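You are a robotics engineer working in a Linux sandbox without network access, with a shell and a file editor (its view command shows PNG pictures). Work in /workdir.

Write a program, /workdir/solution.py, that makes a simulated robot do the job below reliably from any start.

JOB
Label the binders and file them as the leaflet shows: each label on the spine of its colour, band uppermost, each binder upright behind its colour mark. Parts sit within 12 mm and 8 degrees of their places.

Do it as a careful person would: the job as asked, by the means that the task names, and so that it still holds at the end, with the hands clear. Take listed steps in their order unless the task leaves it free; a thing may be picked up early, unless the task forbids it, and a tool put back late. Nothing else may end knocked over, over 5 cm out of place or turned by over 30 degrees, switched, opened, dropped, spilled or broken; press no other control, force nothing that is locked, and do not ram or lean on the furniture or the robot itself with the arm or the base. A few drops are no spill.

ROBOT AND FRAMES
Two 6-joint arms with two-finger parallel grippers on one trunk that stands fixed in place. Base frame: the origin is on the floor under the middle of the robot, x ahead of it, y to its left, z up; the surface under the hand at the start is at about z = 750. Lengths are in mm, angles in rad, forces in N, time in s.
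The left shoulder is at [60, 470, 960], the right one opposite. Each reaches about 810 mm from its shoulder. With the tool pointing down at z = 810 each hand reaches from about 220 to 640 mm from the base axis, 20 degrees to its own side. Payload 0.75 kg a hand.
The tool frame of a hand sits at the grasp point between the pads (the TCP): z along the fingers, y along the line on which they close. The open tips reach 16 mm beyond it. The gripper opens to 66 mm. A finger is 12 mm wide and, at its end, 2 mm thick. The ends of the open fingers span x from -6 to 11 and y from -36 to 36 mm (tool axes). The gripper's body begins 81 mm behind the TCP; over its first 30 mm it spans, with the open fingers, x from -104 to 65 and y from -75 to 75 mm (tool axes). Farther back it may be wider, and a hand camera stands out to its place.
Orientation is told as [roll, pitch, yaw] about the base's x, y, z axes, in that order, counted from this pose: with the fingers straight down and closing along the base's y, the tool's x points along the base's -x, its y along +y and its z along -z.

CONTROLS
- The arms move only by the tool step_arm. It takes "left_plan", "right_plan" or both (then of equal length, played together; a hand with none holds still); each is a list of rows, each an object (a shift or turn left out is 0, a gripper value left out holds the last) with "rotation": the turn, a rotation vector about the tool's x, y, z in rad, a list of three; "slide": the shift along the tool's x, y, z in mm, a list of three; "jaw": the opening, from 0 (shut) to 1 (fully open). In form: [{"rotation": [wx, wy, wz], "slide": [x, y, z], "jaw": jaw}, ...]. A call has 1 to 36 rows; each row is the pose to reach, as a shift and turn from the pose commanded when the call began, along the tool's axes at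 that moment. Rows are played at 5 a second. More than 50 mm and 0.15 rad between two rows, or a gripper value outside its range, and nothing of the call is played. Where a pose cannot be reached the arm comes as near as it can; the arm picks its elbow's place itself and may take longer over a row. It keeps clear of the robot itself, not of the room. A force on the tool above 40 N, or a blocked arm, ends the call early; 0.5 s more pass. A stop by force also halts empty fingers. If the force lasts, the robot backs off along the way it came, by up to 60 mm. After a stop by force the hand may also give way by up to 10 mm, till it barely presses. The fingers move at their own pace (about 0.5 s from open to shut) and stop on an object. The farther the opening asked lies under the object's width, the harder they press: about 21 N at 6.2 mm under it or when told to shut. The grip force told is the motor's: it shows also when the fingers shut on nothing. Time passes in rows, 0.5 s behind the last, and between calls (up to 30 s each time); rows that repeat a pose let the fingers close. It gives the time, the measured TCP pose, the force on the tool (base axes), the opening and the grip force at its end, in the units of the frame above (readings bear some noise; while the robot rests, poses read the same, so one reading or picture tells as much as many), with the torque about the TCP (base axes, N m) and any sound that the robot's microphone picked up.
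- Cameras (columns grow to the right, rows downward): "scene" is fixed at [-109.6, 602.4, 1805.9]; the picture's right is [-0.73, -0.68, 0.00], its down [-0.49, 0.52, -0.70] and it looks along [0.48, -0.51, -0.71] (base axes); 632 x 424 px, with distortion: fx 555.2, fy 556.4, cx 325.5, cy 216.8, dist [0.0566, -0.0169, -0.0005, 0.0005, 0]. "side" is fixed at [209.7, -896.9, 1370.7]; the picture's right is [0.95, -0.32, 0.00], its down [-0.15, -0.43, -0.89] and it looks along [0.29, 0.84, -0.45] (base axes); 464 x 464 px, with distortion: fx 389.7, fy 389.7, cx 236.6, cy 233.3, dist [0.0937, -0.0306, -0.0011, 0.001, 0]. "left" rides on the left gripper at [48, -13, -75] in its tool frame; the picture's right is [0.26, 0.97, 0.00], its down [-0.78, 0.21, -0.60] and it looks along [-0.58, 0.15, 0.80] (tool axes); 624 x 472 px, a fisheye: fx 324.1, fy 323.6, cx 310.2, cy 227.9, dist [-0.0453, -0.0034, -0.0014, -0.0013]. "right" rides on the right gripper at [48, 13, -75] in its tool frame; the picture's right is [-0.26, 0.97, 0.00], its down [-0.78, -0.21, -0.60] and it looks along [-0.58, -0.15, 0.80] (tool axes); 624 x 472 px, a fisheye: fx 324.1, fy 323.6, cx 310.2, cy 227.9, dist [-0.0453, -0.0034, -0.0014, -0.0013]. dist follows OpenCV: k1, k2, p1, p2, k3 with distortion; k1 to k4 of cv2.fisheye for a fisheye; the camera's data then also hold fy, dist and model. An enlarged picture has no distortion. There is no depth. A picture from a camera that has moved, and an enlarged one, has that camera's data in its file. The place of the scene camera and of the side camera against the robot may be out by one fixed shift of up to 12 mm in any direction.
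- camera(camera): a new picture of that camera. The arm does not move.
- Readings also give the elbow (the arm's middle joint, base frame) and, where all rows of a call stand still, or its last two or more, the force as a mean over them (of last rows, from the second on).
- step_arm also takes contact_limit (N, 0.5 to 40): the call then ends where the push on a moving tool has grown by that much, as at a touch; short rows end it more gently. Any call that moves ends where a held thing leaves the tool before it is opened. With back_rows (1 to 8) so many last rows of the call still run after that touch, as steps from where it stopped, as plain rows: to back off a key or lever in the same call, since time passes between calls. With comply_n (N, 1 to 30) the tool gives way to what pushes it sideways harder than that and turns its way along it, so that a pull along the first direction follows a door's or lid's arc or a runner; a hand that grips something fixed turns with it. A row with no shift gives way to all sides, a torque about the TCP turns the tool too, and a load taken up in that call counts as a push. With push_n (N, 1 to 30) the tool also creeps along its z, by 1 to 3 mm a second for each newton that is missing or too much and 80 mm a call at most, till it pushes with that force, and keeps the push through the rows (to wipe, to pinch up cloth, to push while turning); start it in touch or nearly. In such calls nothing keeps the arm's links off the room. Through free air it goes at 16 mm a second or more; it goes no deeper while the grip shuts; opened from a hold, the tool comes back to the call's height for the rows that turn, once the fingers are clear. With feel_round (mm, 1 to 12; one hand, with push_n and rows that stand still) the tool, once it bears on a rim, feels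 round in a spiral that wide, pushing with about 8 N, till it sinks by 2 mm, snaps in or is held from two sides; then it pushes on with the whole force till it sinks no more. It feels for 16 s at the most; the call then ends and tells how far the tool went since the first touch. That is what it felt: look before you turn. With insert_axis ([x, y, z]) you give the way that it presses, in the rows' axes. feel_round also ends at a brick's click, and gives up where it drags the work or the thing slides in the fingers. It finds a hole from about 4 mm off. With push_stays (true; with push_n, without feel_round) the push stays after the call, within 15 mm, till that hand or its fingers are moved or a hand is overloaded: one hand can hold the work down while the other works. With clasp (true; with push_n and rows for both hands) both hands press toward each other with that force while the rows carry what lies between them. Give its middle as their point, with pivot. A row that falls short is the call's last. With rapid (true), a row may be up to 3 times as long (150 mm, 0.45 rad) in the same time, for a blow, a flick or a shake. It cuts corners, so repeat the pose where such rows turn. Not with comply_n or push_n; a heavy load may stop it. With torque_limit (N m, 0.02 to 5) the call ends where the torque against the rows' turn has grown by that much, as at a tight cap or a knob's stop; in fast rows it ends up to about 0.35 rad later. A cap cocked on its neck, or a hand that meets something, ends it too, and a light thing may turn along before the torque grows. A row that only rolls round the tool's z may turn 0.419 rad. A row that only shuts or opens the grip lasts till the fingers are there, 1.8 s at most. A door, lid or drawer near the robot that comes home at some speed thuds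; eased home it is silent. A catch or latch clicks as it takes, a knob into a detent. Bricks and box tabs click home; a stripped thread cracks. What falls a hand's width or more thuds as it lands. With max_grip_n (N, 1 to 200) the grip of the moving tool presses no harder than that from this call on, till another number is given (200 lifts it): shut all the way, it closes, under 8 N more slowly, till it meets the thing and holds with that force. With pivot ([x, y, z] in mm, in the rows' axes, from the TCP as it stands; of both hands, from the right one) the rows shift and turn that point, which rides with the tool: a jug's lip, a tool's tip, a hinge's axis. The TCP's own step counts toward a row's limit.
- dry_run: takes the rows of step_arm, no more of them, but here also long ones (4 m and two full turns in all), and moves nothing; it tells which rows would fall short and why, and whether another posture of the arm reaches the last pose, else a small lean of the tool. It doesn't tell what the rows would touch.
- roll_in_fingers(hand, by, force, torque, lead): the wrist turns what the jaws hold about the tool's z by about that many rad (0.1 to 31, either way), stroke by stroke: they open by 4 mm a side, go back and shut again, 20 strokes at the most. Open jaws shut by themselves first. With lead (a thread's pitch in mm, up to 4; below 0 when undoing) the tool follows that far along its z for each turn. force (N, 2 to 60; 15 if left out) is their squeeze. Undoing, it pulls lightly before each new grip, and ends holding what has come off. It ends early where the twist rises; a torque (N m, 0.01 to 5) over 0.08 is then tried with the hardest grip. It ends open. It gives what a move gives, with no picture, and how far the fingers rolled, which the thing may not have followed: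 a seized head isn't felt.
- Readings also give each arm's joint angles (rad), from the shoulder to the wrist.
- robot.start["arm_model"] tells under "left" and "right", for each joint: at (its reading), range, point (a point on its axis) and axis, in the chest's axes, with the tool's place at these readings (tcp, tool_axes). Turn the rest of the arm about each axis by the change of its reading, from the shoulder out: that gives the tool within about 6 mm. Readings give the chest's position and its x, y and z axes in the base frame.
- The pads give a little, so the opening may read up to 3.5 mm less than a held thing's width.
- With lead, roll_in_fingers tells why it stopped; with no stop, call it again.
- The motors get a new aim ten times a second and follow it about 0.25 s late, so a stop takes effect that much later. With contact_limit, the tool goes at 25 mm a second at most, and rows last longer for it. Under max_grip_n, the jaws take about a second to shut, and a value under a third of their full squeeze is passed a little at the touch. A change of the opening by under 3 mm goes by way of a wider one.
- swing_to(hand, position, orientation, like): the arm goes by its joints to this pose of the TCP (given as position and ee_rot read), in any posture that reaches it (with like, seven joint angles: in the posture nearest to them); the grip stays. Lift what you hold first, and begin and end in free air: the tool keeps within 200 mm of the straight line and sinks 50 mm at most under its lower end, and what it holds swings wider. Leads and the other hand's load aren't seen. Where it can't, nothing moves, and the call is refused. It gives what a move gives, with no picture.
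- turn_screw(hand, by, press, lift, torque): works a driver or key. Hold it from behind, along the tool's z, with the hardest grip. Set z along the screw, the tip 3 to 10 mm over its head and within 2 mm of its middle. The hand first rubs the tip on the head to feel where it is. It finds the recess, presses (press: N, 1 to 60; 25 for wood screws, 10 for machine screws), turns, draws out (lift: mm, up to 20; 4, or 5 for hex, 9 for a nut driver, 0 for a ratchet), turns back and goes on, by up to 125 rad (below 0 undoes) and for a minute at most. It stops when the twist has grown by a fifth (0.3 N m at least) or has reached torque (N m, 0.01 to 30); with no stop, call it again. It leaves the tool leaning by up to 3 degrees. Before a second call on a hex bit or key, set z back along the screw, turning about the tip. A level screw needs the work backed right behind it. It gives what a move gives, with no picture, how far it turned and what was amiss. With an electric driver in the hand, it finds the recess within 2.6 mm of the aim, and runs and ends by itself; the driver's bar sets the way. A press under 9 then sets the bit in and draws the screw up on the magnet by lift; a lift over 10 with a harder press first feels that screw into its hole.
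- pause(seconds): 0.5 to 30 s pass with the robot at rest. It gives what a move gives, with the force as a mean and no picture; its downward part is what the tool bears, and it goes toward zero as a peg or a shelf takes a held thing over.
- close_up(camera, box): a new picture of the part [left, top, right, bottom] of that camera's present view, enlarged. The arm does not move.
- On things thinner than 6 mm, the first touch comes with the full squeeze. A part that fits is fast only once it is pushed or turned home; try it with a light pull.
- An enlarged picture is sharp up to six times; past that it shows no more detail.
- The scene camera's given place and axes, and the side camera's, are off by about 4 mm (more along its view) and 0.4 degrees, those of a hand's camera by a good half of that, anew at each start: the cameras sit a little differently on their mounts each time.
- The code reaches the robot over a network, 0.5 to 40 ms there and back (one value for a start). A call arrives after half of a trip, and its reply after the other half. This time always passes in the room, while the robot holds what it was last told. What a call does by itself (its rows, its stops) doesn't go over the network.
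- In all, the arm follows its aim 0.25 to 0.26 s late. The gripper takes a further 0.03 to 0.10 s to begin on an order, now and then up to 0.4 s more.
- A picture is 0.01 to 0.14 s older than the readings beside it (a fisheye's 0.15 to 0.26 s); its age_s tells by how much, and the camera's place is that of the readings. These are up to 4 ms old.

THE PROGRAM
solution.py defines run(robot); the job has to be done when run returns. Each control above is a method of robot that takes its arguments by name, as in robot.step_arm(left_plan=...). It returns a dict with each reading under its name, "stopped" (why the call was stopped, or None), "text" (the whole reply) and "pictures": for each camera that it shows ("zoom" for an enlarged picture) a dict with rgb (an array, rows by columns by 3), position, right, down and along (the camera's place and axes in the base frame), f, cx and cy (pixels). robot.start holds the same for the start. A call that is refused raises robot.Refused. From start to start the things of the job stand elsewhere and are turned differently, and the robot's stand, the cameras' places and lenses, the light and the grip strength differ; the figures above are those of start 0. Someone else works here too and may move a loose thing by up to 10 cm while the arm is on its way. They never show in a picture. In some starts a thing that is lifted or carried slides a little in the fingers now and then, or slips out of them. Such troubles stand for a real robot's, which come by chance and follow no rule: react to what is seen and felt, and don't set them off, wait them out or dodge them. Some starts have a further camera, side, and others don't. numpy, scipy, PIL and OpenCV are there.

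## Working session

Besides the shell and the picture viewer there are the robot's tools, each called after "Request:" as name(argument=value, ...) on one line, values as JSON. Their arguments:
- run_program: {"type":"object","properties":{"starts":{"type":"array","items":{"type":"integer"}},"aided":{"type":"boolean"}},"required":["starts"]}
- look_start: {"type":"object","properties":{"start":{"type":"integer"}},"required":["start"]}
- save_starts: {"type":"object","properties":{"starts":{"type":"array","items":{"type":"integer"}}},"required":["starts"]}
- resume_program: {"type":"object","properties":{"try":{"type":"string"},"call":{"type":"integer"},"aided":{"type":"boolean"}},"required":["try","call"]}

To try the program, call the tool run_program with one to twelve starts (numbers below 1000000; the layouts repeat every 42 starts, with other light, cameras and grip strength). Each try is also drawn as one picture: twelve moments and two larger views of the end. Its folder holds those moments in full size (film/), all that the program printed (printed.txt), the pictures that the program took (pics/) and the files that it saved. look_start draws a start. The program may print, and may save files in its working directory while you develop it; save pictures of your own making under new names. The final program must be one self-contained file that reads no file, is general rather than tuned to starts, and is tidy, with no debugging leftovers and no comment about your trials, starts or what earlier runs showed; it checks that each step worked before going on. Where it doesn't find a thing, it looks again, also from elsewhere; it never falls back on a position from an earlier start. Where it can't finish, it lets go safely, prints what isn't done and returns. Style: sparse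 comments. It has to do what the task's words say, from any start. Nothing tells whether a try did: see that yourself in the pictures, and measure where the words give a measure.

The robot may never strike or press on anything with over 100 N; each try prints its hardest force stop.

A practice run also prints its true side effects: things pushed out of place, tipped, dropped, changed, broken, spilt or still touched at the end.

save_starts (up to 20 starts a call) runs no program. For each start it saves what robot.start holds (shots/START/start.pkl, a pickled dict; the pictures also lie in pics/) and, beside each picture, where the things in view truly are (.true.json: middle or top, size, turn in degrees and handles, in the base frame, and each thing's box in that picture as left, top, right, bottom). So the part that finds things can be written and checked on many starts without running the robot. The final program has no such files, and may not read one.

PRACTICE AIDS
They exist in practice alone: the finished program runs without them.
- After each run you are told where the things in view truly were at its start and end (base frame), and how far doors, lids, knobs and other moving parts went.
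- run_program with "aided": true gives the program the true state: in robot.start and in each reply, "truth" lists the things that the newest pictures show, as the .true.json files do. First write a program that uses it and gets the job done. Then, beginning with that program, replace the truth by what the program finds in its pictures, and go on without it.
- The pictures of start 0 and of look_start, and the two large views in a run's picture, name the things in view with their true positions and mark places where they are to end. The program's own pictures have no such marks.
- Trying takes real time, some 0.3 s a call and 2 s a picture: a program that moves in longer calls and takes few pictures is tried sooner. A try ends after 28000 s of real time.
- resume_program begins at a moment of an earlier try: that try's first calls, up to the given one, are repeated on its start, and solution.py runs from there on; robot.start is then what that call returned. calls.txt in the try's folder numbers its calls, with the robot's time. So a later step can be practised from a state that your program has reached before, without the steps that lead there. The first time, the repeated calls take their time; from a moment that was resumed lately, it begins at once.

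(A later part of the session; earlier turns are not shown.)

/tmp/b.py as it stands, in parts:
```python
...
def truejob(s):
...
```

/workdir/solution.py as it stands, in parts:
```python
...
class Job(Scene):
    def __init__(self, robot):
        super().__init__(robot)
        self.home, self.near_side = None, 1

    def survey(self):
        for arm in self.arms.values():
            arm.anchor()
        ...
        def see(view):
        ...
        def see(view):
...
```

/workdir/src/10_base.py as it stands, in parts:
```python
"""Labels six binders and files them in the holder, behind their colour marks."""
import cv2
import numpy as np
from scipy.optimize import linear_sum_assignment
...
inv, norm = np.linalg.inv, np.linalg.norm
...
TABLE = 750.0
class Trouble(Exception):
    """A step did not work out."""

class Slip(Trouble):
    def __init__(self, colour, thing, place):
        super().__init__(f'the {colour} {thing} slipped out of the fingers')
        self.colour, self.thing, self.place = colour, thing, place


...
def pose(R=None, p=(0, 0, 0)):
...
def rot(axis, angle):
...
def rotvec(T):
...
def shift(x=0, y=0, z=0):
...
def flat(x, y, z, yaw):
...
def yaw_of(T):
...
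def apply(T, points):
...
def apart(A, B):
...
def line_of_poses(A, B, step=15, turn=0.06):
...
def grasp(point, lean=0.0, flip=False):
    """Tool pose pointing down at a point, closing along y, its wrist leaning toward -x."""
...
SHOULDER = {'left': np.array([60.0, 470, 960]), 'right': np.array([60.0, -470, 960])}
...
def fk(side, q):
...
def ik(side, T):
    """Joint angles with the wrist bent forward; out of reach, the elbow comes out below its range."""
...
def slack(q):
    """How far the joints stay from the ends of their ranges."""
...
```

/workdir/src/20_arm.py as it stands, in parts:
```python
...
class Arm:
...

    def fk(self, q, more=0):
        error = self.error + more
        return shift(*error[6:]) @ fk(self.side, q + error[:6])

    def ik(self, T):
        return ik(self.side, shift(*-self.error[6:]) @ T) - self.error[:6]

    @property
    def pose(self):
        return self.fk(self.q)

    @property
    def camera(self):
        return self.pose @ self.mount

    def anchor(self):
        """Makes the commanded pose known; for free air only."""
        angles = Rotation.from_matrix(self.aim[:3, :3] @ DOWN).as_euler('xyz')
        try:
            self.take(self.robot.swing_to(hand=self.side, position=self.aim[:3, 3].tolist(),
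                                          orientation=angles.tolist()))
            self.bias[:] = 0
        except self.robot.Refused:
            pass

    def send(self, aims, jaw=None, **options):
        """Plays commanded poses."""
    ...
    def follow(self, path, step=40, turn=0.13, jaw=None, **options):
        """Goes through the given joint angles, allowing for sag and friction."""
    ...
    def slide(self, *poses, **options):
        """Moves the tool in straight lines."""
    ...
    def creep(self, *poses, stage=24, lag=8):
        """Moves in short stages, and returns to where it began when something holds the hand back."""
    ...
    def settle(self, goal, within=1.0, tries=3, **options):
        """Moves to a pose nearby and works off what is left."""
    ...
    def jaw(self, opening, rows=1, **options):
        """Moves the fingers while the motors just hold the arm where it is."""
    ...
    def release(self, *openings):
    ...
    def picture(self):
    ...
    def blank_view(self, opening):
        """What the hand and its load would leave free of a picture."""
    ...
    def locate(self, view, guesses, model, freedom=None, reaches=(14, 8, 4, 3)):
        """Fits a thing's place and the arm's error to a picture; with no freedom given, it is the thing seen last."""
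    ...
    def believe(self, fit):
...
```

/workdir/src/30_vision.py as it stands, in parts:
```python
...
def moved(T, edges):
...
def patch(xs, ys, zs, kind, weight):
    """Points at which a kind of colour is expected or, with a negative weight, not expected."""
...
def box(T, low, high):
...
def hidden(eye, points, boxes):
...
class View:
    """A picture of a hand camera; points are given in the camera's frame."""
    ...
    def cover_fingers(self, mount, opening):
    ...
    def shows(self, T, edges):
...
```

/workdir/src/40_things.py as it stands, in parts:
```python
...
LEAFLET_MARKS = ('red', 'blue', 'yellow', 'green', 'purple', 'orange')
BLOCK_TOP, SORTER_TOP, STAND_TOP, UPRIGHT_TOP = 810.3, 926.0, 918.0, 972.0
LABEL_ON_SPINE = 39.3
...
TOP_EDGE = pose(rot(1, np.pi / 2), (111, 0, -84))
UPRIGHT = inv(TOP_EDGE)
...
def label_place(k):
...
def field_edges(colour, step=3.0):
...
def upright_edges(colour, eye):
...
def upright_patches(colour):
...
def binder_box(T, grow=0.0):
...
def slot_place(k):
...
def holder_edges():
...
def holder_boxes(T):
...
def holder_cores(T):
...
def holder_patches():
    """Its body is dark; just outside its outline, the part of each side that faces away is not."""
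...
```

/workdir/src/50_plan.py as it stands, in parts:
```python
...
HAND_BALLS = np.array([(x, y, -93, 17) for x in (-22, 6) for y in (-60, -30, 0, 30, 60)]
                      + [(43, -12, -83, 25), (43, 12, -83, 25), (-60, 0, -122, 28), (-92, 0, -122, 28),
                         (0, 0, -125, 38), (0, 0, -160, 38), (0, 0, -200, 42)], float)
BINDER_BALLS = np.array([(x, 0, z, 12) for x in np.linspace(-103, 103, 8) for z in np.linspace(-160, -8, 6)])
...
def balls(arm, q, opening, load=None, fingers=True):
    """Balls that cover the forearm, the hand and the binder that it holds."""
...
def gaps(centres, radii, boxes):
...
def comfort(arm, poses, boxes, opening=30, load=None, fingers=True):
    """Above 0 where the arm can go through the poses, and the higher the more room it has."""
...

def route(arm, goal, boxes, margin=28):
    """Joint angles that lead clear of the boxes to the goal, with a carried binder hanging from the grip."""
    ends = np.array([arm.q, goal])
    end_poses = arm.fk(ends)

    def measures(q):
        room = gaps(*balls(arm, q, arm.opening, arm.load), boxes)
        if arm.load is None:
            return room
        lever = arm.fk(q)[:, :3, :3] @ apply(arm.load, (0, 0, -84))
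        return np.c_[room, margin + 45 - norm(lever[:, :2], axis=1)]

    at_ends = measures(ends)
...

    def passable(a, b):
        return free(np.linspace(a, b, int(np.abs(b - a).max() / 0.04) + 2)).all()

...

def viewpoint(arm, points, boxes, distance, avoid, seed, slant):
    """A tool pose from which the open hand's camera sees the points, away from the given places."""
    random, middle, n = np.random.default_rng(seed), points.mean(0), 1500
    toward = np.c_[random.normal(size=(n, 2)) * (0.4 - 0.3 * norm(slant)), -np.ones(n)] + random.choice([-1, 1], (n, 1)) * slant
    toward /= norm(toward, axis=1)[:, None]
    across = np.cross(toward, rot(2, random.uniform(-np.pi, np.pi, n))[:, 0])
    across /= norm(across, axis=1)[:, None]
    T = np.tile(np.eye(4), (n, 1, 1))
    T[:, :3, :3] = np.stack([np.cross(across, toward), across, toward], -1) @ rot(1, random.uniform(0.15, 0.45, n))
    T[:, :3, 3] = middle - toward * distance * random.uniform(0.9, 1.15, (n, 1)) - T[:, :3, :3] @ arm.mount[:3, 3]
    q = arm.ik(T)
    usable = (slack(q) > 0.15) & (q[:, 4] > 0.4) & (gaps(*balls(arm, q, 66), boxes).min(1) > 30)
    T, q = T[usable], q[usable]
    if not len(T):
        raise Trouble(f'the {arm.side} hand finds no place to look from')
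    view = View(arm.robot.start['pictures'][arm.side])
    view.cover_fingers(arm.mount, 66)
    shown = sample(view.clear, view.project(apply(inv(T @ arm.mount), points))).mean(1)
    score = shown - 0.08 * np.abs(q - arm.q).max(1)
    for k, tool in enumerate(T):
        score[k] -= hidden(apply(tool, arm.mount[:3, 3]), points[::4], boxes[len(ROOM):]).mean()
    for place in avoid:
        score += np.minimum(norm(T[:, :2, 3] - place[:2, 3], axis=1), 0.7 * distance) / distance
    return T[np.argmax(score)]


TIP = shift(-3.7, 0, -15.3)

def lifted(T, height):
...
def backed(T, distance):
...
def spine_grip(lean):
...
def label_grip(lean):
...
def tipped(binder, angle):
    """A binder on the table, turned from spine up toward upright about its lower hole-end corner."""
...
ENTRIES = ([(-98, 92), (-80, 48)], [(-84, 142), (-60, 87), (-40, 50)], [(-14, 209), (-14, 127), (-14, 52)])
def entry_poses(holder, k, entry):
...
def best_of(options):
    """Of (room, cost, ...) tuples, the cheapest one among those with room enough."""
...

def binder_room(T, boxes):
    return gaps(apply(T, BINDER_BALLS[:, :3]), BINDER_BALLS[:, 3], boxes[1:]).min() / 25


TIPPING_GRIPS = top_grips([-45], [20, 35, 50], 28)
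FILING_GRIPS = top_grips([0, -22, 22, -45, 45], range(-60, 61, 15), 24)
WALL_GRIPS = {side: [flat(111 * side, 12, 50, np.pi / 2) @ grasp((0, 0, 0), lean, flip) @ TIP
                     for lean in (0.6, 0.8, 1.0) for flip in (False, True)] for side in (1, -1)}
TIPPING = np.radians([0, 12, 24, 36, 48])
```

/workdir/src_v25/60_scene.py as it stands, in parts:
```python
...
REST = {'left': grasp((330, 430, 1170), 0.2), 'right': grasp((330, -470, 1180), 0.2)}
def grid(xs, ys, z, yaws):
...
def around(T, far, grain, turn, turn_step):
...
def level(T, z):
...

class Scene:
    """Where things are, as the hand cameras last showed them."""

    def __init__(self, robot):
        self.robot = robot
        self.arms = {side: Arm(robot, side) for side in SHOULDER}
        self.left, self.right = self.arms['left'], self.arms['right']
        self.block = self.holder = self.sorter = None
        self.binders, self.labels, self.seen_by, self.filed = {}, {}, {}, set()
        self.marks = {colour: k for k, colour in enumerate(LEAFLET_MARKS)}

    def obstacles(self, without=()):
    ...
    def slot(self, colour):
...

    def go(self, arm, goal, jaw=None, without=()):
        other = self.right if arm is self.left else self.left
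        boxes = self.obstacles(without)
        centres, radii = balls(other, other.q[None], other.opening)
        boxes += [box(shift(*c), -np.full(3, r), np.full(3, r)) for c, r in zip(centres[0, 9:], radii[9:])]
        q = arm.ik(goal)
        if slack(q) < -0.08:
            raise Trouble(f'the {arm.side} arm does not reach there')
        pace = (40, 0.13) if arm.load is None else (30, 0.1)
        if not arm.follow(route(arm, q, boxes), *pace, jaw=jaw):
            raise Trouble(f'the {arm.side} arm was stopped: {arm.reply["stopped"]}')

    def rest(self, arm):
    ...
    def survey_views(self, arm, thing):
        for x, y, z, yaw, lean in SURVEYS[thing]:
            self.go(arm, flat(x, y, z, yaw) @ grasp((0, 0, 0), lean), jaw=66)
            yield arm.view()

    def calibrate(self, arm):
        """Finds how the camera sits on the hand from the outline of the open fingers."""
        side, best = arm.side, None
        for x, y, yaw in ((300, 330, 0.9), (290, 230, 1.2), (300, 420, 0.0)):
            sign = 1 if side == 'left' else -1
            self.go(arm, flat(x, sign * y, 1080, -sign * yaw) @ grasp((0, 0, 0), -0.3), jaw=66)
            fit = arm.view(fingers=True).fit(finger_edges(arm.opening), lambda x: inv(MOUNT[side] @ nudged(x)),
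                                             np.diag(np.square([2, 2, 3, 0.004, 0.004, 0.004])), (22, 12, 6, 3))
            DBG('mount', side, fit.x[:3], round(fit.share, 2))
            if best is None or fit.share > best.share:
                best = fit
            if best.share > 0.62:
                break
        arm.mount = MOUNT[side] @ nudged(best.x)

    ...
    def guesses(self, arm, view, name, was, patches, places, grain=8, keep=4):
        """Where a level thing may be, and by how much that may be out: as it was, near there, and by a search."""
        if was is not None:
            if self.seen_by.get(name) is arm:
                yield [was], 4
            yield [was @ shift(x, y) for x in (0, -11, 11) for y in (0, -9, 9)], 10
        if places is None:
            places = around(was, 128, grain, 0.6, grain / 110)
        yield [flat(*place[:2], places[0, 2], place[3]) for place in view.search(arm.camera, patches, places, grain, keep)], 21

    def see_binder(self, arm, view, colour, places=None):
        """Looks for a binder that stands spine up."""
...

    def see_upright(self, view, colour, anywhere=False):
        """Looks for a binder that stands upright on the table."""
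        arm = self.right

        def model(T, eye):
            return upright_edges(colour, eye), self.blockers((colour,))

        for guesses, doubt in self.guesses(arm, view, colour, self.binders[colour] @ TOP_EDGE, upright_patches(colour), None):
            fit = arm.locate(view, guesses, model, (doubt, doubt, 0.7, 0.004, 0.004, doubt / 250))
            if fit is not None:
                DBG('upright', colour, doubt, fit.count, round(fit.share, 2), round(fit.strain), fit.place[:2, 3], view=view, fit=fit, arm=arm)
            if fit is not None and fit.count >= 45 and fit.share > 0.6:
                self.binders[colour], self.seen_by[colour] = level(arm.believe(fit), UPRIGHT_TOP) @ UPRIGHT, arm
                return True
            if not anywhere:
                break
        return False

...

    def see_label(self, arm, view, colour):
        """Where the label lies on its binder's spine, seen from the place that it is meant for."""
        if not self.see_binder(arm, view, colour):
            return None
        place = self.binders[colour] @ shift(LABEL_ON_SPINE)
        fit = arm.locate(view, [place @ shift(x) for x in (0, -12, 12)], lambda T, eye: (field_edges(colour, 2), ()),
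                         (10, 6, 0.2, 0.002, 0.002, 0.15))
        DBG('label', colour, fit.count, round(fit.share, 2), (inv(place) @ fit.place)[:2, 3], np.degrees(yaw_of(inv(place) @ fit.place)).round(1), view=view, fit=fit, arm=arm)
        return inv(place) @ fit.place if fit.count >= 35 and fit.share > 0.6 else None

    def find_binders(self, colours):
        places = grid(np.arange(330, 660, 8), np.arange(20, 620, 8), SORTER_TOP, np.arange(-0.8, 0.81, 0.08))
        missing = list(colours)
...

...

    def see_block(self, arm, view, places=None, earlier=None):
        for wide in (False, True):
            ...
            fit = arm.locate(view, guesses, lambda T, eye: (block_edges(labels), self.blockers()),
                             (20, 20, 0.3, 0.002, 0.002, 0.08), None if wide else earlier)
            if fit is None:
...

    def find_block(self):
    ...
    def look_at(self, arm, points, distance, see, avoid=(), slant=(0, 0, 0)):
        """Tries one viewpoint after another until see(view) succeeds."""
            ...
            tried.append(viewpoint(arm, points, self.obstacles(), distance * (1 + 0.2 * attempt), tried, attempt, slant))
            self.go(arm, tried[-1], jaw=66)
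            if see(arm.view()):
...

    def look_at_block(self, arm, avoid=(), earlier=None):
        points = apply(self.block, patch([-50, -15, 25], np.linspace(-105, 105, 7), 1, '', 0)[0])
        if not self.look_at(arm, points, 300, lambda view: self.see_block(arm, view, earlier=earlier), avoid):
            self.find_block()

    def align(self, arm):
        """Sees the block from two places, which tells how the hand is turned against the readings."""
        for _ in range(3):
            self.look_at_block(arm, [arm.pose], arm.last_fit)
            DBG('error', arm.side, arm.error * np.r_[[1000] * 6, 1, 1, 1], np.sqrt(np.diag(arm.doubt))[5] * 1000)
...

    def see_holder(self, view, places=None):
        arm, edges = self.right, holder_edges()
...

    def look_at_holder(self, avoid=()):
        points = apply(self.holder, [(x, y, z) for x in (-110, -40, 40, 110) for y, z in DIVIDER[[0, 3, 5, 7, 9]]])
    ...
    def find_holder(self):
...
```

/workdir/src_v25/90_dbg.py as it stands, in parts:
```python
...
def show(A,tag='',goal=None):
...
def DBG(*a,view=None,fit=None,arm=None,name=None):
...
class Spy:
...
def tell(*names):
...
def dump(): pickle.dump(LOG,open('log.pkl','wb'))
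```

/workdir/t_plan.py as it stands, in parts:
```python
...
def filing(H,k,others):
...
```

```bash
cd /workdir; python3 - <<'E'
def sub(f,a,b,n=1):
    s=open(f).read(); assert s.count(a)>=1,(f,a); open(f,'w').write(s.replace(a,b) if n==0 else s.replace(a,b,n))
def cut(f,a,b,new):
    s=open(f).read(); i=s.index(a); j=s.index(b,i) if b else len(s); open(f,'w').write(s[:i]+new+s[j:])
f='src/60_scene.py'
sub(f,"arm.view(fingers=True)","arm.picture()")
sub(f,"""        if not arm.follow(route(arm, q, boxes), *pace, jaw=jaw):
            raise Trouble(f'the {arm.side} arm was stopped: {arm.reply["stopped"]}')
""","""        arm.follow(route(arm, q, boxes), *pace, jaw=jaw)
""")
sub(f,"for y in (0, -9, 9)], 10","for y in (0, -9, 9, -18, 18)], 10")
sub(f,"def see_block(self, arm, view, places=None, earlier=None):","def see_block(self, arm, view, places=None, again=False):")
sub(f,"(20, 20, 0.3, 0.002, 0.002, 0.08), None if wide else earlier)","None if again and not wide else (20, 20, 0.3, 0.002, 0.002, 0.08))")
sub(f,"def look_at_block(self, arm, avoid=(), earlier=None):","def look_at_block(self, arm, avoid=(), again=False):")
sub(f,"earlier=earlier), avoid)","again=again), avoid)")
sub(f,"[arm.pose], arm.last_fit)","[arm.pose], True)")
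sub(f,"            self.go(arm, flat(x, y, z, yaw) @ grasp((0, 0, 0), lean), jaw=66)","            self.go(arm, flat(x, y, z, yaw) @ grasp((0, 0, 0), lean), arm.widest)")
sub(f,"            self.go(arm, tried[-1], jaw=66)","            self.go(arm, tried[-1], arm.widest)")
sub('src/20_arm.py',"    def anchor(self):","""    @property
    def widest(self):
        return None if self.colour else 66

    def anchor(self):""")
cut(f,"    def see_upright(","    def see_label(",'''    def see_upright(self, arm, view, colour, anywhere=False):
        """Looks for a binder that stands upright on the table."""
        def model(T, eye):
            return upright_edges(colour, eye), self.blockers((colour,))

        for guesses, doubt in self.guesses(arm, view, colour, self.binders[colour] @ TOP_EDGE, upright_patches(colour), None):
            if doubt > 10 and not anywhere:
                break
            fit = arm.locate(view, guesses, model, (doubt, doubt, 0.7, 0.004, 0.004, doubt / 250))
            if fit is not None:
                DBG('upright', colour, doubt, fit.count, round(fit.share, 2), round(fit.strain), fit.place[:2, 3], view=view, fit=fit, arm=arm)
            if fit is not None and fit.count >= 45 and fit.share > 0.6:
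                self.binders[colour], self.seen_by[colour] = level(arm.believe(fit), UPRIGHT_TOP) @ UPRIGHT, arm
                return True
        return False

    def look_at_upright(self, arm, colour):
        top = self.binders[colour] @ TOP_EDGE
        points = apply(top, patch([-95, -30, 30, 95], [-14, 14], [5, -110, -215], '', 0)[0])
        return self.look_at(arm, points, 300, lambda view: self.see_upright(arm, view, colour, True), slant=0.7 * top[:3, 1])

''')
cut(f,"    def see_holder(","    def look_at_holder(",'''    def holder_blockers(self, T, without=None):
        return holder_cores(T) + [binder_box(T @ slot_place(self.marks[c]), 6) for c in self.filed if c != without]

    def see_holder(self, view, places=None, glimpse=False):
        """Looks for the holder; a glimpse, past a held binder, only has to agree with the last sight of it."""
        arm, edges = self.right, holder_edges()
        for guesses, doubt in self.guesses(arm, view, 'holder', self.holder, holder_patches(), places, 12, 12):
            fit = arm.locate(view, guesses, lambda T, eye: (edges, self.holder_blockers(T)),
                             None if glimpse else (doubt, doubt, 0.3, 0.002, 0.002, doubt / 250))
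            if fit is not None:
                DBG('holder', 'glimpse' if glimpse else doubt, fit.count, round(fit.share, 2), round(fit.strain), view=view, fit=fit, arm=arm, name='binder holder')
            if fit is not None and fit.count >= (30 if glimpse else 70) and fit.share > 0.55:
                self.holder, self.seen_by['holder'] = level(arm.believe(fit), TABLE), arm
                return True
            if glimpse:
                return fit is None or fit.shown.sum() < 50 or fit.share > 0.35
        return False

    def look_past_binder(self, near):
        """Sees the holder from a pose close to the given one, with a binder in the right hand."""
        arm, tried = self.right, []
        edges, blockers = moved(self.holder, holder_edges()[::3]), self.holder_blockers(self.holder)
        for attempt in range(4):
            tried.append(viewpoint_with_load(arm, near, edges, blockers, self.obstacles(), tried, attempt))
            self.go(arm, tried[-1])
            if self.see_holder(arm.view(top=True)):
                return True
        return False

    def see_filed(self, view, colour):
        """Where a binder stands, seen from the place that it is meant for."""
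        top = self.slot(colour) @ TOP_EDGE
        fit = self.right.locate(view, [top @ shift(0, y, z) for z in (0, 20) for y in (0, -6, 6)],
                                lambda T, eye: (upright_edges(colour, eye), self.holder_blockers(self.holder, colour)),
                                (5, 4, 4, 0.02, 0.04, 0.02))
        if fit is None:
            return None
        off = inv(top) @ fit.place
        DBG('filed', colour, fit.count, round(fit.share, 2), off[:3, 3], np.degrees(rotvec(off)), view=view, fit=fit, arm=self.right)
        return off if fit.count >= 30 and fit.share > 0.45 else None

''')
f='src/50_plan.py'
sub(f,"""    view = View(arm.robot.start['pictures'][arm.side])
    view.cover_fingers(arm.mount, 66)
""","""    view = arm.blank_view(arm.widest or arm.opening)
""")
sub(f,"TIP = shift(",'''def viewpoint_with_load(arm, near, edges, blockers, boxes, avoid, seed):
    """A tool pose close to near from which many of the edges show past the held binder."""
    random, n = np.random.default_rng(seed), 700
    spread = np.linspace(0, 1.3, n)[:, None] * random.normal(size=(n, 6))
    T = np.tile(near, (n, 1, 1))
    T[:, :3, :3] = Rotation.from_rotvec(spread[:, :3] * (0.2, 0.2, 0.6)).as_matrix() @ near[:3, :3]
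    T[:, :3, 3] += spread[:, 3:] * (100, 100, 60)
    q = arm.ik(T)
    usable = (slack(q) > 0.1) & (q[:, 4] > 0.3) & (lever(arm, T) < max(40, lever(arm, near[None])[0]))
    usable &= gaps(*balls(arm, q, arm.opening, arm.load), boxes).min(1) > 22
    T, q = np.concatenate([near[None], T[usable][:150]]), np.vstack([arm.ik(near), q[usable][:150]])
    view = arm.blank_view(arm.opening)
    counts = np.array([(view.shows(inv(camera), edges) & ~hidden(camera[:3, 3], edges[:, :3], blockers)).sum()
                       for camera in T @ arm.mount])
    score = np.minimum(counts / 75, 1) - 0.4 * np.abs(q - q[0]).max(1)
    for place in avoid:
        score += np.minimum(norm(T[:, :3, 3] - place[:3, 3], axis=1), 120) / 120
    best = np.argmax(score); DBG('  look past', usable.sum(), 3 * counts[0], 3 * counts[best], T[best, :3, 3] - near[:3, 3], np.degrees(q[best] - q[0]))
    return T[np.argmax(score)]


TIP = shift(''')
sub(f,"def route(",'''def lever(arm, poses):
    """How far the held binder's middle is out from under the grip."""
    return norm((poses[:, :3, :3] @ apply(arm.load, (0, 0, -84)))[:, :2], axis=1)


def route(''')
sub(f,"""        if arm.load is None:
            return room
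        lever = arm.fk(q)[:, :3, :3] @ apply(arm.load, (0, 0, -84))
        return np.c_[room, margin + 45 - norm(lever[:, :2], axis=1)]
""","""        return room if arm.load is None else np.c_[room, margin + 45 - lever(arm, arm.fk(q))]
""")
E
cat > src/70_job.py <<'E'
# ------------------------------------------------------------------ choices
# Of hand, grip and place; each gives (room, cost, ...).

class Planner(Scene):

    def spine_choice(self, colour, station):
        boxes, binder = self.obstacles((colour,)), self.binders[colour]
        ways = ([binder, lifted(binder, 70), lifted(binder, 190)], [station, lifted(station, 70)])
        return best_of((min(comfort(arm, way @ spine_grip(lean), boxes, 36, fingers=False) for way in ways),
                        0.2 * abs(lean - 0.3), arm, spine_grip(lean))
                       for lean in (0.15, 0.3, 0.45, 0.6) for arm in (self.left, self.right)[:1 + (binder[1, 3] < 0)])

    def label_choice(self, colour, station):
        boxes = self.obstacles((colour,))
        options = []
        for arm in self.arms.values():
            for lean in np.radians([8, 15, 22, 30, 37]):
                source = self.block @ label_place(self.labels[colour]) @ label_grip(lean)
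                target = station @ shift(LABEL_ON_SPINE) @ label_grip(lean)
                room = min(comfort(arm, [source, lifted(source, 45)], boxes + [binder_box(station)], fingers=False),
                           comfort(arm, [target, lifted(target, 50)], boxes))
                options.append((room, 0.3 * abs(lean - 0.3) + 0.02 * (arm is self.left), arm, label_grip(lean)))
        return best_of(options)

    def press_choice(self, colour, station):
        place, boxes = station @ shift(LABEL_ON_SPINE), self.obstacles((colour,))
        return best_of((comfort(self.right, [place @ G, lifted(place @ G, 60)], boxes), 0.1 * apart(self.right.pose, place @ G)[1], G)
                       for G in (grasp((0, 0, 0), 0, flip) @ TIP for flip in (False, True)))

    def tipping_choice(self, colour, station):
        boxes = self.obstacles((colour,))
        room = min(binder_room(T, boxes) for T in (station, tipped(station, TIPPING[-1])))
        return best_of((min(room, comfort(self.right, [backed(station @ G, 60)] + [tipped(station, a) @ G for a in TIPPING], boxes, 40)),
                        0.2 * abs(G[2, 2] + 0.57) + 0.05 * (G[2, 0] < 0), G) for G in TIPPING_GRIPS)

    def station_room(self, colour, station, *more):
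        """How well the work that is left can be done on a binder that stands spine up here."""
        room = 1
        for choice in (self.tipping_choice, *more, *[self.press_choice] * (colour not in self.stuck),
                       *[self.label_choice] * (colour in self.labels)):
            if room > 0:
                room = min(room, choice(colour, station)[0])
        return room

    def station_choice(self, colour):
        places = grid([250, 280, 320], np.arange(-140, 21, 40), STAND_TOP, np.radians([-95, -78, -60]))
        return first_good((self.station_room(colour, flat(*place), self.spine_choice), cost, flat(*place))
                          for cost, place in by_cost(np.hypot(places[:, 0] - 255, places[:, 1] + 60) / 1000, places))

    def filing_choice(self, colour, holder):
        boxes = self.obstacles((colour, 'holder', *self.filed))
        filled = [box(holder, (-112, -90, 0), (112, 90, 213))]
        ways = [np.array(entry_poses(holder, self.marks[colour], entry)) for entry in ENTRIES]
        clear = []
        for way in ways:
            ahead = apply(way[:2], BINDER_BALLS[:, :3]).reshape(-1, 3)
            ahead = ahead[apply(inv(holder), ahead)[:, 1] < -100]
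            clear.append(gaps(ahead, 12, boxes[1:]).min() / 25 if len(ahead) else 1)
        pairs = [(k, G) for k in range(len(ENTRIES)) for G in FILING_GRIPS]
        costs = [0.04 * k + abs(G[2, 3] + 84) / 500 + 0.15 * abs(G[2, 2]) for k, G in pairs]
        return first_good((min(clear[k], comfort(self.right, [*ways[k] @ G, backed(ways[k][-1] @ G, 45)], boxes + filled, fingers=False)),
                           cost, G, ENTRIES[k]) for cost, (k, G) in by_cost(costs, pairs))

    def drag_choice(self, target):
        """How to hold the holder's near wall, to draw it over the table to the target."""
        boxes = self.obstacles(('holder', *self.filed))
        own = holder_boxes(np.eye(4)) + [binder_box(slot_place(self.marks[colour])) for colour in self.filed]
        feet = np.array([(x, y, 30) for x in (-112, 0, 112) for y in (-92, 0, 92)])
        way = np.array([self.holder] + line_of_poses(self.holder, target, 40, 0.2))
        free = gaps(apply(way, feet), 0, boxes[1:])
        clear = 1 if (free >= np.minimum(np.minimum(free[0], free[-1] if self.home is not None else 15), 15) - 2).all() else -1
        return best_of((min(clear, (gaps(apply(G, HAND_BALLS[:, :3]), HAND_BALLS[:, 3], own).min() + 8) / 25,
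                            comfort(self.right, np.concatenate([backed(way[:1] @ G, 55), way @ G, backed(way[-1:] @ G, 55)]), boxes, 24)),
                        0.1 * abs(G[2, 2] + 0.7), G) for G in WALL_GRIPS[self.near_side])

    def pull_choice(self, colours):
        """Where to draw the holder so that the right hand reaches the slots of these colours."""
        axis, straight = self.holder[:3, 0] * self.near_side, (SHOULDER['right'] - self.holder[:3, 3]) * (1, 1, 0)

        def option(far, way):
            target = shift(*way * far / norm(way)) @ self.holder
            room = self.drag_choice(target)[0]
            for colour in colours:
                if room > 0:
                    room = min(room, self.filing_choice(colour, target)[0])
            return room, far / 400, target

        return first_good(option(far, way) for far in range(30, 220, 15) for way in (axis, axis + straight / norm(straight), straight))

    def top_room(self, colour, place, G):
        return comfort(self.right, [lifted(place @ G, 40), place @ G, backed(place @ G, 60)], self.obstacles((colour,)), 40)

    def upright_choice(self, colour, first):
        """Where to set the binder down upright from the first grip, to take it up with the one for filing."""
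        second, entry = self.filing_choice(colour, self.holder)[2:]
        before_slot = self.right.ik(entry_poses(self.holder, self.marks[colour], entry)[0] @ second)
        places = np.array([flat(*place) @ UPRIGHT for place in
                           grid([260, 310, 370], np.arange(-320, -39, 56), UPRIGHT_TOP, np.radians(np.arange(-180, 180, 20)))])
        travel = np.abs(self.right.ik(places @ second) - before_slot).max(1)
        travel += np.abs(self.right.ik(places @ first) - self.right.ik(self.binders[colour] @ first)).max(1)
        boxes = self.obstacles((colour,))
        return first_good((min(binder_room(T, boxes), self.top_room(colour, T, first), self.top_room(colour, T, second)), cost, T)
                          for cost, T in by_cost(travel / 12, places))

    def free_places(self, arm):
        """Where the held binder can be stood on the table, nearest first."""
        held, boxes = arm.pose @ arm.load, self.obstacles()
        frame, height = (np.eye(4), STAND_TOP) if held[2, 2] > held[2, 0] else (UPRIGHT, UPRIGHT_TOP)
        now = held @ inv(frame)
        places = np.array([flat(*place) @ frame for place in around(level(now, height), 280, 35, 1.2, 0.4)])
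        for _, T in by_cost(np.abs(arm.ik(places @ inv(arm.load)) - arm.q).sum(1), places):
            if binder_room(T, boxes) > 1 and comfort(arm, [lifted(T, 35) @ inv(arm.load), backed(T @ inv(arm.load), 60)], boxes) > 0.4:
                yield T


E
cat > src/80_steps.py <<'E'
# -------------------------------------------------------------------- steps

class Job(Planner):

    def survey(self):
        for arm in self.arms.values():
            arm.anchor()
            self.calibrate(arm)
        self.find_block()
        self.align(self.right)
        self.find_holder()
        self.look_at_holder([self.right.pose])
        self.near_side = 1 if apply(inv(self.holder), SHOULDER['right'])[0] > 0 else -1
        self.look_at_block(self.left)
        self.align(self.left)
        self.find_binders(LEAFLET_MARKS)
        places = np.array(list(self.binders.values()))
        self.sorter = flat(*places[:, :2, 3].mean(0), TABLE, np.median([yaw_of(T) for T in places]))

    def home_in(self, arm, goal, see, jaw=None, abreast=True, within=1.0):
        """Looks and corrects until the hand stands where goal() wants it; abreast puts the camera in the grip's plane."""
        aside = shift(y=-arm.mount[1, 3] * abreast)
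        for _ in range(4):
            self.go(arm, goal() @ aside, jaw)
            if not see(arm.view(top=True)):
                return False
            far, angle = apart(arm.pose, goal() @ aside)
            DBG('  home', round(far, 1), round(np.degrees(angle), 1))
            if far < 12 and angle < 0.06:
                arm.settle(goal(), within)
                return True
        return False

    def shut(self, arm, low, high, back, what, force=200):
        """Closes the fingers; unless they meet something of the right width, it lets go again."""
        wide = arm.opening
        if not low <= arm.jaw(0, max_grip_n=force) <= high:
            show(arm, 'missed')
            arm.jaw(wide, 2)
            arm.slide(back, step=15)
            raise Trouble(f'the fingers missed the {what}')

    def drag_holder(self, target):
        arm = self.right
        room, _, G = self.drag_choice(target)
        DBG('drag', room, self.holder[:2, 3], target[:2, 3], np.degrees(yaw_of(inv(self.holder) @ target)).round())
        if room <= 0:
            raise Trouble('the holder cannot be moved')
        if not self.home_in(arm, lambda: backed(self.holder @ G, 55), self.see_holder, 24, False, 2):
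            raise Lost('holder')
        arm.creep(self.holder @ G)
        self.shut(arm, 1, 6, backed(arm.pose, 55), 'holder')
        try:
            arm.slide(target @ G, step=8)
        finally:
            show(arm, 'dragged', target @ G)
            self.holder = level(arm.pose @ inv(G), TABLE)
            self.seen_by.pop('holder')
            arm.release(24)
            arm.slide(backed(arm.pose, 55), step=15)
        if not self.look_at_holder():
            raise Lost('holder')
        tell('binder holder')

    def place_holder(self, colours):
        """Draws the holder nearer for the slots that are out of reach, and puts it back once those are filled."""
        if self.home is not None and apart(self.holder, self.home)[0] > 35:
            target = shift(*(self.holder - self.home)[:3, 3] * 20 / apart(self.holder, self.home)[0]) @ self.home
            if all(self.filing_choice(c, target)[0] > (0.5, 0.15)[len(self.filed) >= 4] for c in colours[:2]) and self.drag_choice(target)[0] > 0:
                self.drag_holder(target)
        if self.filing_choice(colours[0], self.holder)[0] <= (0.3, 0.1)[len(self.filed) >= 4]:
            room, _, target = self.pull_choice(colours[:3])
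            if room > 0:
                home = self.holder if self.home is None else self.home
                self.drag_holder(target)
                self.home = home

    def grip_binder(self, arm, colour, G, approach, opening):
        self.rest(self.other(arm))
        if not self.home_in(arm, lambda: approach(self.binders[colour] @ G), lambda view: self.see_standing(arm, view, colour),
                            opening, within=1.5):
            raise Lost(colour)
        binder = self.binders[colour]
        arm.creep(binder @ G, stage=32)
        show(arm, 'at binder', binder @ G)
        self.shut(arm, 18, 25, approach(binder @ G), f'{colour} binder')
        off = G @ inv(arm.pose) @ self.binders.pop(colour)
        arm.load, arm.colour = inv(G) @ pose(rot(1, rotvec(off)[1]), off[:3, 3] * (1, 0, 1)), colour

    def set_down(self, arm, place):
        self.go(arm, lifted(place, 35) @ inv(arm.load))
        arm.settle(lifted(place, 12) @ inv(arm.load), 1.5)
        arm.slide(lifted(place, -2) @ inv(arm.load), step=5)
        show(arm, 'down', place @ inv(arm.load))
        colour = arm.colour
        self.binders[colour], self.seen_by[colour] = place, arm
        arm.release(24, 44)
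        arm.slide(backed(arm.pose, 60), step=20)
        if not (self.see_binder(arm, arm.view(), colour) if spine_up(place) else self.look_at_upright(arm, colour)):
            raise Lost(colour)
        tell(colour + ' spine label', colour + ' binder')

    def bring(self, colour):
        """Carries a binder by its spine to where both hands can work on it."""
        room, _, station = self.station_choice(colour)
        DBG('station', room, station[:2, 3], np.degrees(yaw_of(station)).round())
        if room <= 0:
            raise Trouble(f'there is no room to work on the {colour} binder')
        arm, G = self.spine_choice(colour, station)[2:]
        in_sorter = self.binders[colour][2, 3] > STAND_TOP + 4
        self.grip_binder(arm, colour, G, lambda T: lifted(T, 45), 36)
        arm.slide(lifted(arm.pose, 60), *[shift(-40, 0, 190) @ arm.pose] * int(in_sorter), step=20)
        self.set_down(arm, station)

    def take_label(self, colour):
        arm, G = self.label_choice(colour, self.binders[colour])[2:]

        def grip(height):
            return lifted(self.block @ label_place(self.labels[colour]) @ G, height)

        self.rest(self.other(arm))
        if not self.home_in(arm, lambda: grip(30), lambda view: self.see_block(arm, view), 30, False, 2):
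            raise Lost('block')
        arm.settle(grip(0), 0.8, step=10)
        show(arm, 'at label', grip(0))
        self.shut(arm, 14, 20, grip(30), f'{colour} label', 8)
        arm.label, arm.colour = inv(arm.pose) @ self.block @ label_place(self.labels.pop(colour)), colour
        arm.slide(lifted(arm.pose, 45), step=8)

    def lay_label(self, colour, arm):
        def goal(height):
            return lifted(self.binders[colour] @ shift(LABEL_ON_SPINE) @ inv(arm.label), height)

        if not self.home_in(arm, lambda: goal(35), lambda view: self.see_binder(arm, view, colour), within=2):
            raise Lost(colour)
        height = 7 + (arm.pose @ arm.label)[2, 3] - (arm.pose @ inv(TIP))[2, 3]
        arm.settle(goal(height), 1.5, 2, step=8)
        show(arm, 'over spine', goal(height))
        arm.release(30)
        self.laid.add(colour)
        arm.slide(lifted(arm.pose, 40), step=15, jaw=50)

    def press_label(self, colour):
        arm, G = self.right, self.press_choice(colour, self.binders[colour])[2]

        def label():
            return self.binders[colour] @ shift(LABEL_ON_SPINE)

        self.rest(self.left)
        self.go(arm, lifted(label() @ G, 60), jaw=50)
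        view = arm.view()
        if not self.see_binder(arm, view, colour):
            raise Lost(colour)
        place = label() @ self.label_offset(arm, view, colour)
        arm.jaw(0, max_grip_n=200)
        for x in (0, -22, 22):
            spot = place @ shift(x) @ G
            arm.settle(lifted(spot, 8), 2)
            arm.slide(lifted(spot, -9), step=4)
            arm.send([arm.aim] * 3)
            show(arm, 'pressed', spot)
            arm.slide(lifted(spot, 8), step=10)
        arm.slide(lifted(place @ G, 60), step=20)
        arm.jaw(50)
        view = arm.view()
        if not self.see_binder(arm, view, colour):
            raise Lost(colour)
        self.label_offset(arm, view, colour)
        self.stuck.add(colour); tell(colour + ' spine label', colour + ' binder')

    def stand_upright(self, colour):
        """Tips a binder up, or takes it by its top, and stands it where it can be taken for filing."""
        arm, binder = self.right, self.binders[colour]
        if spine_up(binder):
            G = self.tipping_choice(colour, binder)[2]
        else:
            G = best_of((self.top_room(colour, binder, G), abs(G[2, 3] + 84) / 200 + 0.1 * abs(G[2, 2]), G) for G in FILING_GRIPS)[2]
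        room, _, place = self.upright_choice(colour, G)
        DBG('stand', room, (place @ TOP_EDGE)[:3, 3], np.degrees(yaw_of(place @ TOP_EDGE)).round())
        self.grip_binder(arm, colour, G, lambda T: backed(T, 60), 40)
        if spine_up(binder):
            binder = arm.pose @ arm.load
            arm.slide(*[tipped(binder, a) @ inv(arm.load) for a in TIPPING[1:]], step=20)
        arm.slide(lifted(arm.pose, 35), step=15)
        self.set_down(arm, place)

    def file(self, colour):
        arm = self.right
        room, _, G, entry = self.filing_choice(colour, self.holder)
        DBG('filing', room, G[2, 3] + 84, np.degrees(np.arcsin(-G[2, 2])).round(), entry)
        if room <= 0:
            raise Trouble(f'the {colour} slot is out of reach')
        if self.top_room(colour, self.binders[colour], G) <= 0.1:
            return self.stand_upright(colour)
        self.grip_binder(arm, colour, G, lambda T: backed(T, 60), 40)
        arm.slide(lifted(arm.pose, 40), step=15)

        def way():
            return [T @ inv(arm.load) for T in entry_poses(self.holder, self.marks[colour], entry)]

        for _ in range(3):
            before = self.holder
            if not self.look_past_binder(way()[0]):
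                raise Lost('holder')
            if apart(before, self.holder)[0] < 25 and self.home_in(arm, lambda: way()[0], lambda view: self.see_holder(view, glimpse=True), abreast=False):
                break
        else:
            raise Lost('holder')
        tell(colour + ' binder', 'binder holder')
        arm.creep(*way()[1:-2])
        arm.settle(way()[-3], 2, 2, step=12)
        show(arm, 'entering', way()[-3])
        arm.creep(*way()[-2:], lag=10)
        show(arm, 'down', way()[-1])
        self.filed.add(colour)
        arm.release(27)
        arm.slide(backed(arm.pose, 45), step=15)
        view = arm.view()
        self.see_holder(view, glimpse=True)
        self.see_filed(view, colour); tell(colour + ' binder', 'binder holder', colour + ' spine label')

    def step(self, colour, later):
        """Does the next thing that this binder needs."""
        binder = self.binders.get(colour)
        holding = [arm for arm in self.arms.values() if arm.label is not None]
        if binder is None:
            self.find_binder(colour)
        elif holding:
            self.lay_label(colour, holding[0])
        elif not spine_up(binder):
            self.place_holder([colour, *later])
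            self.file(colour)
        elif binder[2, 3] > STAND_TOP + 4 or self.station_room(colour, binder) <= 0.1:
            self.place_holder([colour, *later])
            self.bring(colour)
        elif colour in self.labels:
            self.take_label(colour)
        elif colour not in self.laid:
            raise Trouble(f'the {colour} label is lost')
        elif colour not in self.stuck:
            self.press_label(colour)
        else:
            self.stand_upright(colour)

    def let_go(self, arm):
        """Stands a held binder on the table."""
        for place in islice(self.free_places(arm), 0, 30, 10):
            try:
                return self.set_down(arm, place)
            except Trouble:
                if arm.load is None:
                    return

    def recover(self, trouble):
        for arm in self.arms.values():
            if arm.load is not None:
                self.let_go(arm)
        if isinstance(trouble, Slip) and trouble.thing == 'binder':
            self.last_seen[trouble.colour] = trouble.place
        elif isinstance(trouble, Lost):
            if trouble.name == 'holder':
                self.look_at_holder() or self.find_holder()
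            elif trouble.name == 'block':
                self.look_at_block(self.right)
            else:
                self.last_seen[trouble.name] = self.binders.pop(trouble.name)

    def work(self):
        self.survey()
        order = sorted(LEAFLET_MARKS, key=lambda colour: self.marks[colour] * self.near_side)
        for colour in order:
            DBG('=====', colour)
            troubles = 0
            for _ in range(24):
                if colour in self.filed or troubles > 3:
                    break
                try:
                    self.step(colour, [c for c in order if c != colour and c not in self.filed])
                except Trouble as trouble:
                    troubles += 1
                    note(self, trouble)
                    try:
                        self.recover(trouble)
                    except Trouble as more:
                        note(self, more)
        for arm in self.arms.values():
            self.rest(arm)


E
python3 - <<'E'
def sub(f,a,b,n=1):
    s=open(f).read(); assert s.count(a)>=1,(f,a); open(f,'w').write(s.replace(a,b) if n==0 else s.replace(a,b,n))
def cut(f,a,b,new):
    s=open(f).read(); i=s.index(a); j=s.index(b,i) if b else len(s); open(f,'w').write(s[:i]+new+s[j:])
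sub('/workdir/src/10_base.py','import cv2\n','from itertools import islice\n\nimport cv2\n')
sub('/workdir/src/10_base.py','class Slip(Trouble):','''class Lost(Trouble):
    def __init__(self, name):
        super().__init__(f'the {name + " binder" * (name in LEAFLET_MARKS)} is not where it was')
        self.name = name


class Slip(Trouble):''')
sub('/workdir/src/50_plan.py','def binder_room(','''def by_cost(costs, things):
    return ((costs[k], things[k]) for k in np.argsort(costs, kind='stable'))


def first_good(options):
    """As best_of, for options that come cheapest first."""
    best = next(options)
    for option in options:
        if min(best[0], 0.7) - best[1] >= 0.7 - option[1]:
            break
        best = best_of([best, option])
    return best


def binder_room(''')
f='/workdir/src/60_scene.py'
sub(f,"class Scene:",'''def spine_up(T):
    return T[2, 2] > 0.95


class Scene:''')
sub(f,"""        self.binders, self.labels, self.seen_by, self.filed = {}, {}, {}, set()
""","""        self.home, self.near_side = None, 1
        self.binders, self.labels, self.seen_by, self.last_seen = {}, {}, {}, {}
        self.laid, self.stuck, self.filed = set(), set(), set()
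""")
sub(f,"""    def go(self, arm, goal, jaw=None, without=()):
        other = self.right if arm is self.left else self.left
        boxes = self.obstacles(without)
""","""    def other(self, arm):
        return self.right if arm is self.left else self.left

    def go(self, arm, goal, jaw=None, without=()):
        other, boxes = self.other(arm), self.obstacles(without)
""")
cut(f,"    def see_label(","    def find_binders(",'''    def see_standing(self, arm, view, colour):
        return (self.see_binder if spine_up(self.binders[colour]) else self.see_upright)(arm, view, colour)

    def label_offset(self, arm, view, colour):
        """Where the label lies on its binder's spine, seen from the place that it is meant for."""
        place = self.binders[colour] @ shift(LABEL_ON_SPINE)
        fit = arm.locate(view, [place @ shift(x) for x in (0, -12, 12)], lambda T, eye: (field_edges(colour, 2), ()),
                         (10, 6, 0.2, 0.002, 0.002, 0.15))
        DBG('label', colour, fit.count, round(fit.share, 2), (inv(place) @ fit.place)[:2, 3], np.degrees(yaw_of(inv(place) @ fit.place)).round(1), view=view, fit=fit, arm=arm)
        if fit.count < 35 or fit.share < 0.6:
            raise Trouble(f'the {colour} label does not show on its spine')
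        return inv(place) @ fit.place

    def find_binder(self, colour):
        if self.find_binders([colour]):
            raise Trouble(f'the {colour} binder is not to be seen')

''')
E
cat >> src/90_dbg.py <<'E'
def snapshot(S,name):
    import copy
    st={k:v for k,v in S.__dict__.items() if k not in('robot','arms','left','right','seen_by')}
    st['arms']={k:{a:b for a,b in A.__dict__.items() if a not in('robot','reply')} for k,A in S.arms.items()}
    st['seen_by']={k:A.side for k,A in S.seen_by.items()}; st['n']=S.robot.n
    pickle.dump(st,open(name,'wb'))
def note(S,e):
    import traceback
    where='>'.join(f.name for f in traceback.extract_tb(e.__traceback__)[1:])
    DBG('!!!!!',e,where,'call',S.robot.n); print('!',S.robot.n,e,where[5:60])
    for A in S.arms.values(): show(A,'   at')
    snapshot(S,f'state{S.robot.n}.pkl')
E
cat > exp1.py <<'E'
def run(robot):
    S=Job(Spy(robot))
    try:
        S.work(); print('filed',len(S.filed))
    except Exception as e:
        import traceback; DBG(traceback.format_exc()); print('FAILED',repr(e),[f.name for f in traceback.extract_tb(e.__traceback__)][1:])
        robot.pause(seconds=2)
    finally: dump()
E
bash mk.sh; cat > /tmp/g.py <<'E'
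exec(open('/tmp/b.py').read().split("if __name__")[0])
for s in (1,2,10,25):
    J=truejob(s); J.near_side = 1 if apply(inv(J.holder), SHOULDER['right'])[0] > 0 else -1
    order=sorted(LEAFLET_MARKS, key=lambda c: J.marks[c]*J.near_side); c=order[0]; t=time.time()
    f=J.filing_choice(c,J.holder); print(s,f[:2],time.time()-t)
    if f[0]<.3:
        p=J.pull_choice(order[:3]); print(' pull',p[:2],time.time()-t); J.holder=p[2]
    st=J.station_choice(c); print(' st',st[:2],st[2][:3,3],time.time()-t); J.binders[c]=st[2]
    G=J.tipping_choice(c,st[2])[2]; u=J.upright_choice(c,G); print(' up',u[:2],u[2][:3,3],time.time()-t)
    G2,entry=J.filing_choice(c,J.holder)[2:]; A=J.right; A.load=inv(G2); A.opening=21.4; A.colour=c; J.binders.pop(c); A.q=A.ik(lifted(u[2]@G2,40))
    near=entry_poses(J.holder,J.marks[c],entry)[0]@G2
    v=viewpoint_with_load(A,near,moved(J.holder, holder_edges()[::3]), J.holder_blockers(J.holder),J.obstacles(),[],0); print(time.time()-t)
    print(len(route(A,A.ik(v),J.obstacles())),time.time()-t)
E
python3 /tmp/g.py
```

```text
1674 solution.py
1 (np.float64(-2.2289029753359957), np.float64(0.07959486843097613)) 0.013167381286621094
 pull (np.float64(0.729860507887741), 0.225) 0.3059210777282715
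 st (np.float64(0.7276387727995484), np.float64(0.025)) [280. -60. 918.] 0.3790113925933838
 up (np.float64(0.7465807917907761), np.float64(0.2603910561536224)) [ 295.4 -178.7  861. ] 0.4053657054901123
  look past 32 81 303 [-119.9  -41.6  -15.5] [ -6.2 -36.9  59.7   4.5 -31.2 -69.9] 
0.5718233585357666Traceback (most recent call last):
  File "/tmp/g.py", line 13, in <module>
    print(len(route(A,A.ik(v),J.obstacles())),time.time()-t)
              ~~~~~^^^^^^^^^^^^^^^^^^^^^^^^^
  File "/workdir/src/50_plan.py", line 98, in route
    raise Trouble(f'the {arm.side} arm finds no free way')
Trouble: the right arm finds no free way
```

```bash
cd /workdir; cat > /tmp/g.py <<'E'
exec(open('/tmp/b.py').read().split("if __name__")[0])
np.set_printoptions(precision=2)
def prep(s,k=0):
    J=truejob(s); J.near_side = 1 if apply(inv(J.holder), SHOULDER['right'])[0] > 0 else -1
    order=sorted(LEAFLET_MARKS, key=lambda c: J.marks[c]*J.near_side); c=order[k]; J.filed=set(order[:k]); J.left.q=J.left.ik(REST['left'])
    f=J.filing_choice(c,J.holder)
    if f[0]<.3: J.holder=J.pull_choice(order[k:k+3])[2]
    st=J.station_choice(c); J.binders[c]=st[2]
    G=J.tipping_choice(c,st[2])[2]; u=J.upright_choice(c,G)
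    G2,entry=J.filing_choice(c,J.holder)[2:]; A=J.right; A.load=inv(G2); A.opening=21.4; A.colour=c; J.binders.pop(c); A.q=A.ik(lifted(u[2]@G2,40))
    near=entry_poses(J.holder,J.marks[c],entry)[0]@G2
    v=viewpoint_with_load(A,near,moved(J.holder, holder_edges()[::3]), J.holder_blockers(J.holder),J.obstacles(),[],0)
    return J,A,near,v,st,G,u
if __name__=='__main__':
    J,A,near,v,*_=prep(1)
    print(A.q,A.ik(v),A.ik(near)); print(A.pose@A.load,v@A.load,J.holder,J.block)
    q=np.linspace(A.q,A.ik(v),12); g=gaps(*balls(A,q,21,A.load),J.obstacles()); print(g.min(1),g.argmin(1),lever(A,A.fk(q)))
E
python3 /tmp/g.py
```

```text
  look past 32 81 303 [-119.94  -41.57  -15.51] [ -6.24 -36.88  59.71   4.5  -31.21 -69.85] 
[ 1.02  0.51  1.05 -0.1   1.83  2.76] [-0.01  0.04  1.6  -0.19  1.32  0.14] [ 0.1   0.68  0.56 -0.27  1.86  1.36]
[[  -0.     -0.98   -0.17  295.41]
 [  -0.      0.17   -0.98 -178.72]
 [   1.     -0.     -0.    901.  ]
 [   0.      0.      0.      1.  ]] [[   0.07   -0.13    0.99  543.75]
 [   0.16   -0.98   -0.14 -540.25]
 [   0.99    0.16   -0.05  941.04]
 [   0.      0.      0.      1.  ]] [[   0.97   -0.22    0.    475.31]
 [   0.22    0.97    0.   -396.25]
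 [   0.      0.      1.    750.  ]
 [   0.      0.      0.      1.  ]] [[  0.81  -0.59   0.   512.  ]
 [  0.59   0.81   0.   -80.  ]
 [  0.     0.     1.   810.3 ]
 [  0.     0.     0.     1.  ]]
[ 36.    38.26  40.77  43.62   6.53 -30.09 -49.57 -55.18 -52.55 -16.53  19.7   42.34] [ 0  0  0  0 15 15 14 14 14 14 13 12] [ 0.39  4.52  8.24 10.88 12.43 12.93 12.52 11.48 10.46 10.61 12.97 17.4 ]
```

```bash
cd /workdir; python3 - <<'E'
def cut(f,a,b,new):
    s=open(f).read(); i=s.index(a); j=s.index(b,i) if b else len(s); open(f,'w').write(s[:i]+new+s[j:])
cut('src/50_plan.py',"    def passable(a, b):","def viewpoint(",'''    def shortest(nodes, neighbours, known):
        cost = (np.abs(nodes[:, None] - nodes) * (2.5, 2.2, 1.8, 1, 1.2, 1)).max(2) + 0.05
        linked = cost.argsort(1).argsort(1) <= neighbours
        cost *= linked | linked.T
        for (a, b), passable in known.items():
            cost[a, b] = cost[b, a] = cost[a, b] * passable
        for _ in range(600):
            before, way = dijkstra(cost, indices=0, return_predecessors=True)[1], [1]
            if before[1] < 0:
                return None
            while way[0]:
                way.insert(0, before[way[0]])
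            for a, b in zip(way, way[1:]):
                if (a, b) not in known:
                    known[a, b] = free(np.linspace(nodes[a], nodes[b], int(np.abs(nodes[b] - nodes[a]).max() / 0.04) + 2)).all()
                    cost[a, b] = cost[b, a] = cost[a, b] * known[a, b]
            if all(known[pair] for pair in zip(way, way[1:])):
                return nodes[way[1:]]
        return None

    random, nodes, known = np.random.default_rng(1), ends, {}
    for scatter in (15, 50, 90, 130, 170, 170):
        way = shortest(nodes, 16, known)
        if way is not None:
            return shortest(np.vstack([ends, way[:-1]]), len(way), {}) if len(way) > 1 else way
        t = np.clip(random.uniform(-0.2, 1.2, (600, 1)), 0, 1)
        T = arm.fk(ends[0] + t * (ends[1] - ends[0]))
        T[:300, :3, :3] = rot(2, random.normal(size=300) * scatter / 70) @ end_poses[(t[:300, 0] > 0.5).astype(int), :3, :3]
        T[:, :3, 3] += (random.normal(size=(600, 3)) * (0.7, 0.7, 0.8) + (-0.2, 0, 0.8)) * (scatter + 35)
        q = arm.ik(T)
        q = q[slack(q) > 0.06]
        nodes = np.vstack([nodes, random.permutation(q[free(q)])[:80]])
    raise Trouble(f'the {arm.side} arm finds no free way')


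''')
E
cat > /tmp/h.py <<'E'
exec(open('/tmp/g.py').read().split("if __name__")[0])
def DBG(*a,**k): global LAST; LAST=a
for s in range(40):
  out=[]
  for k in (0,5):
    try:
        J,A,near,v,st,G,u=prep(s,k); t=time.time(); q0=A.q
        w=route(A,A.ik(v),J.obstacles()); A.q=A.ik(v); w2=route(A,A.ik(near),J.obstacles())
        out.append(f"st {st[0]:.1f} up {u[0]:.1f} see {LAST[2]}>{LAST[3]} dq {np.abs(LAST[5]).max():.0f} way {len(w)},{len(w2)} L {np.abs(np.diff(np.vstack([q0,w]),axis=0)).max(1).sum():.1f} {time.time()-t:.1f}s")
    except Trouble as e: out.append(str(e))
  print(s,' | '.join(out))
E
python3 /tmp/h.py
```

```text
Traceback (most recent call last):
  File "/tmp/h.py", line 1, in <module>
    exec(open('/tmp/g.py').read().split("if __name__")[0])
    ~~~~^^^^^^^^^^^^^^^^^^^^^^^^^^^^^^^^^^^^^^^^^^^^^^^^^^
  File "<string>", line 1
    exec(open('/tmp/b.py').read().split("
                                        ^
SyntaxError: unterminated string literal (detected at line 1)
```

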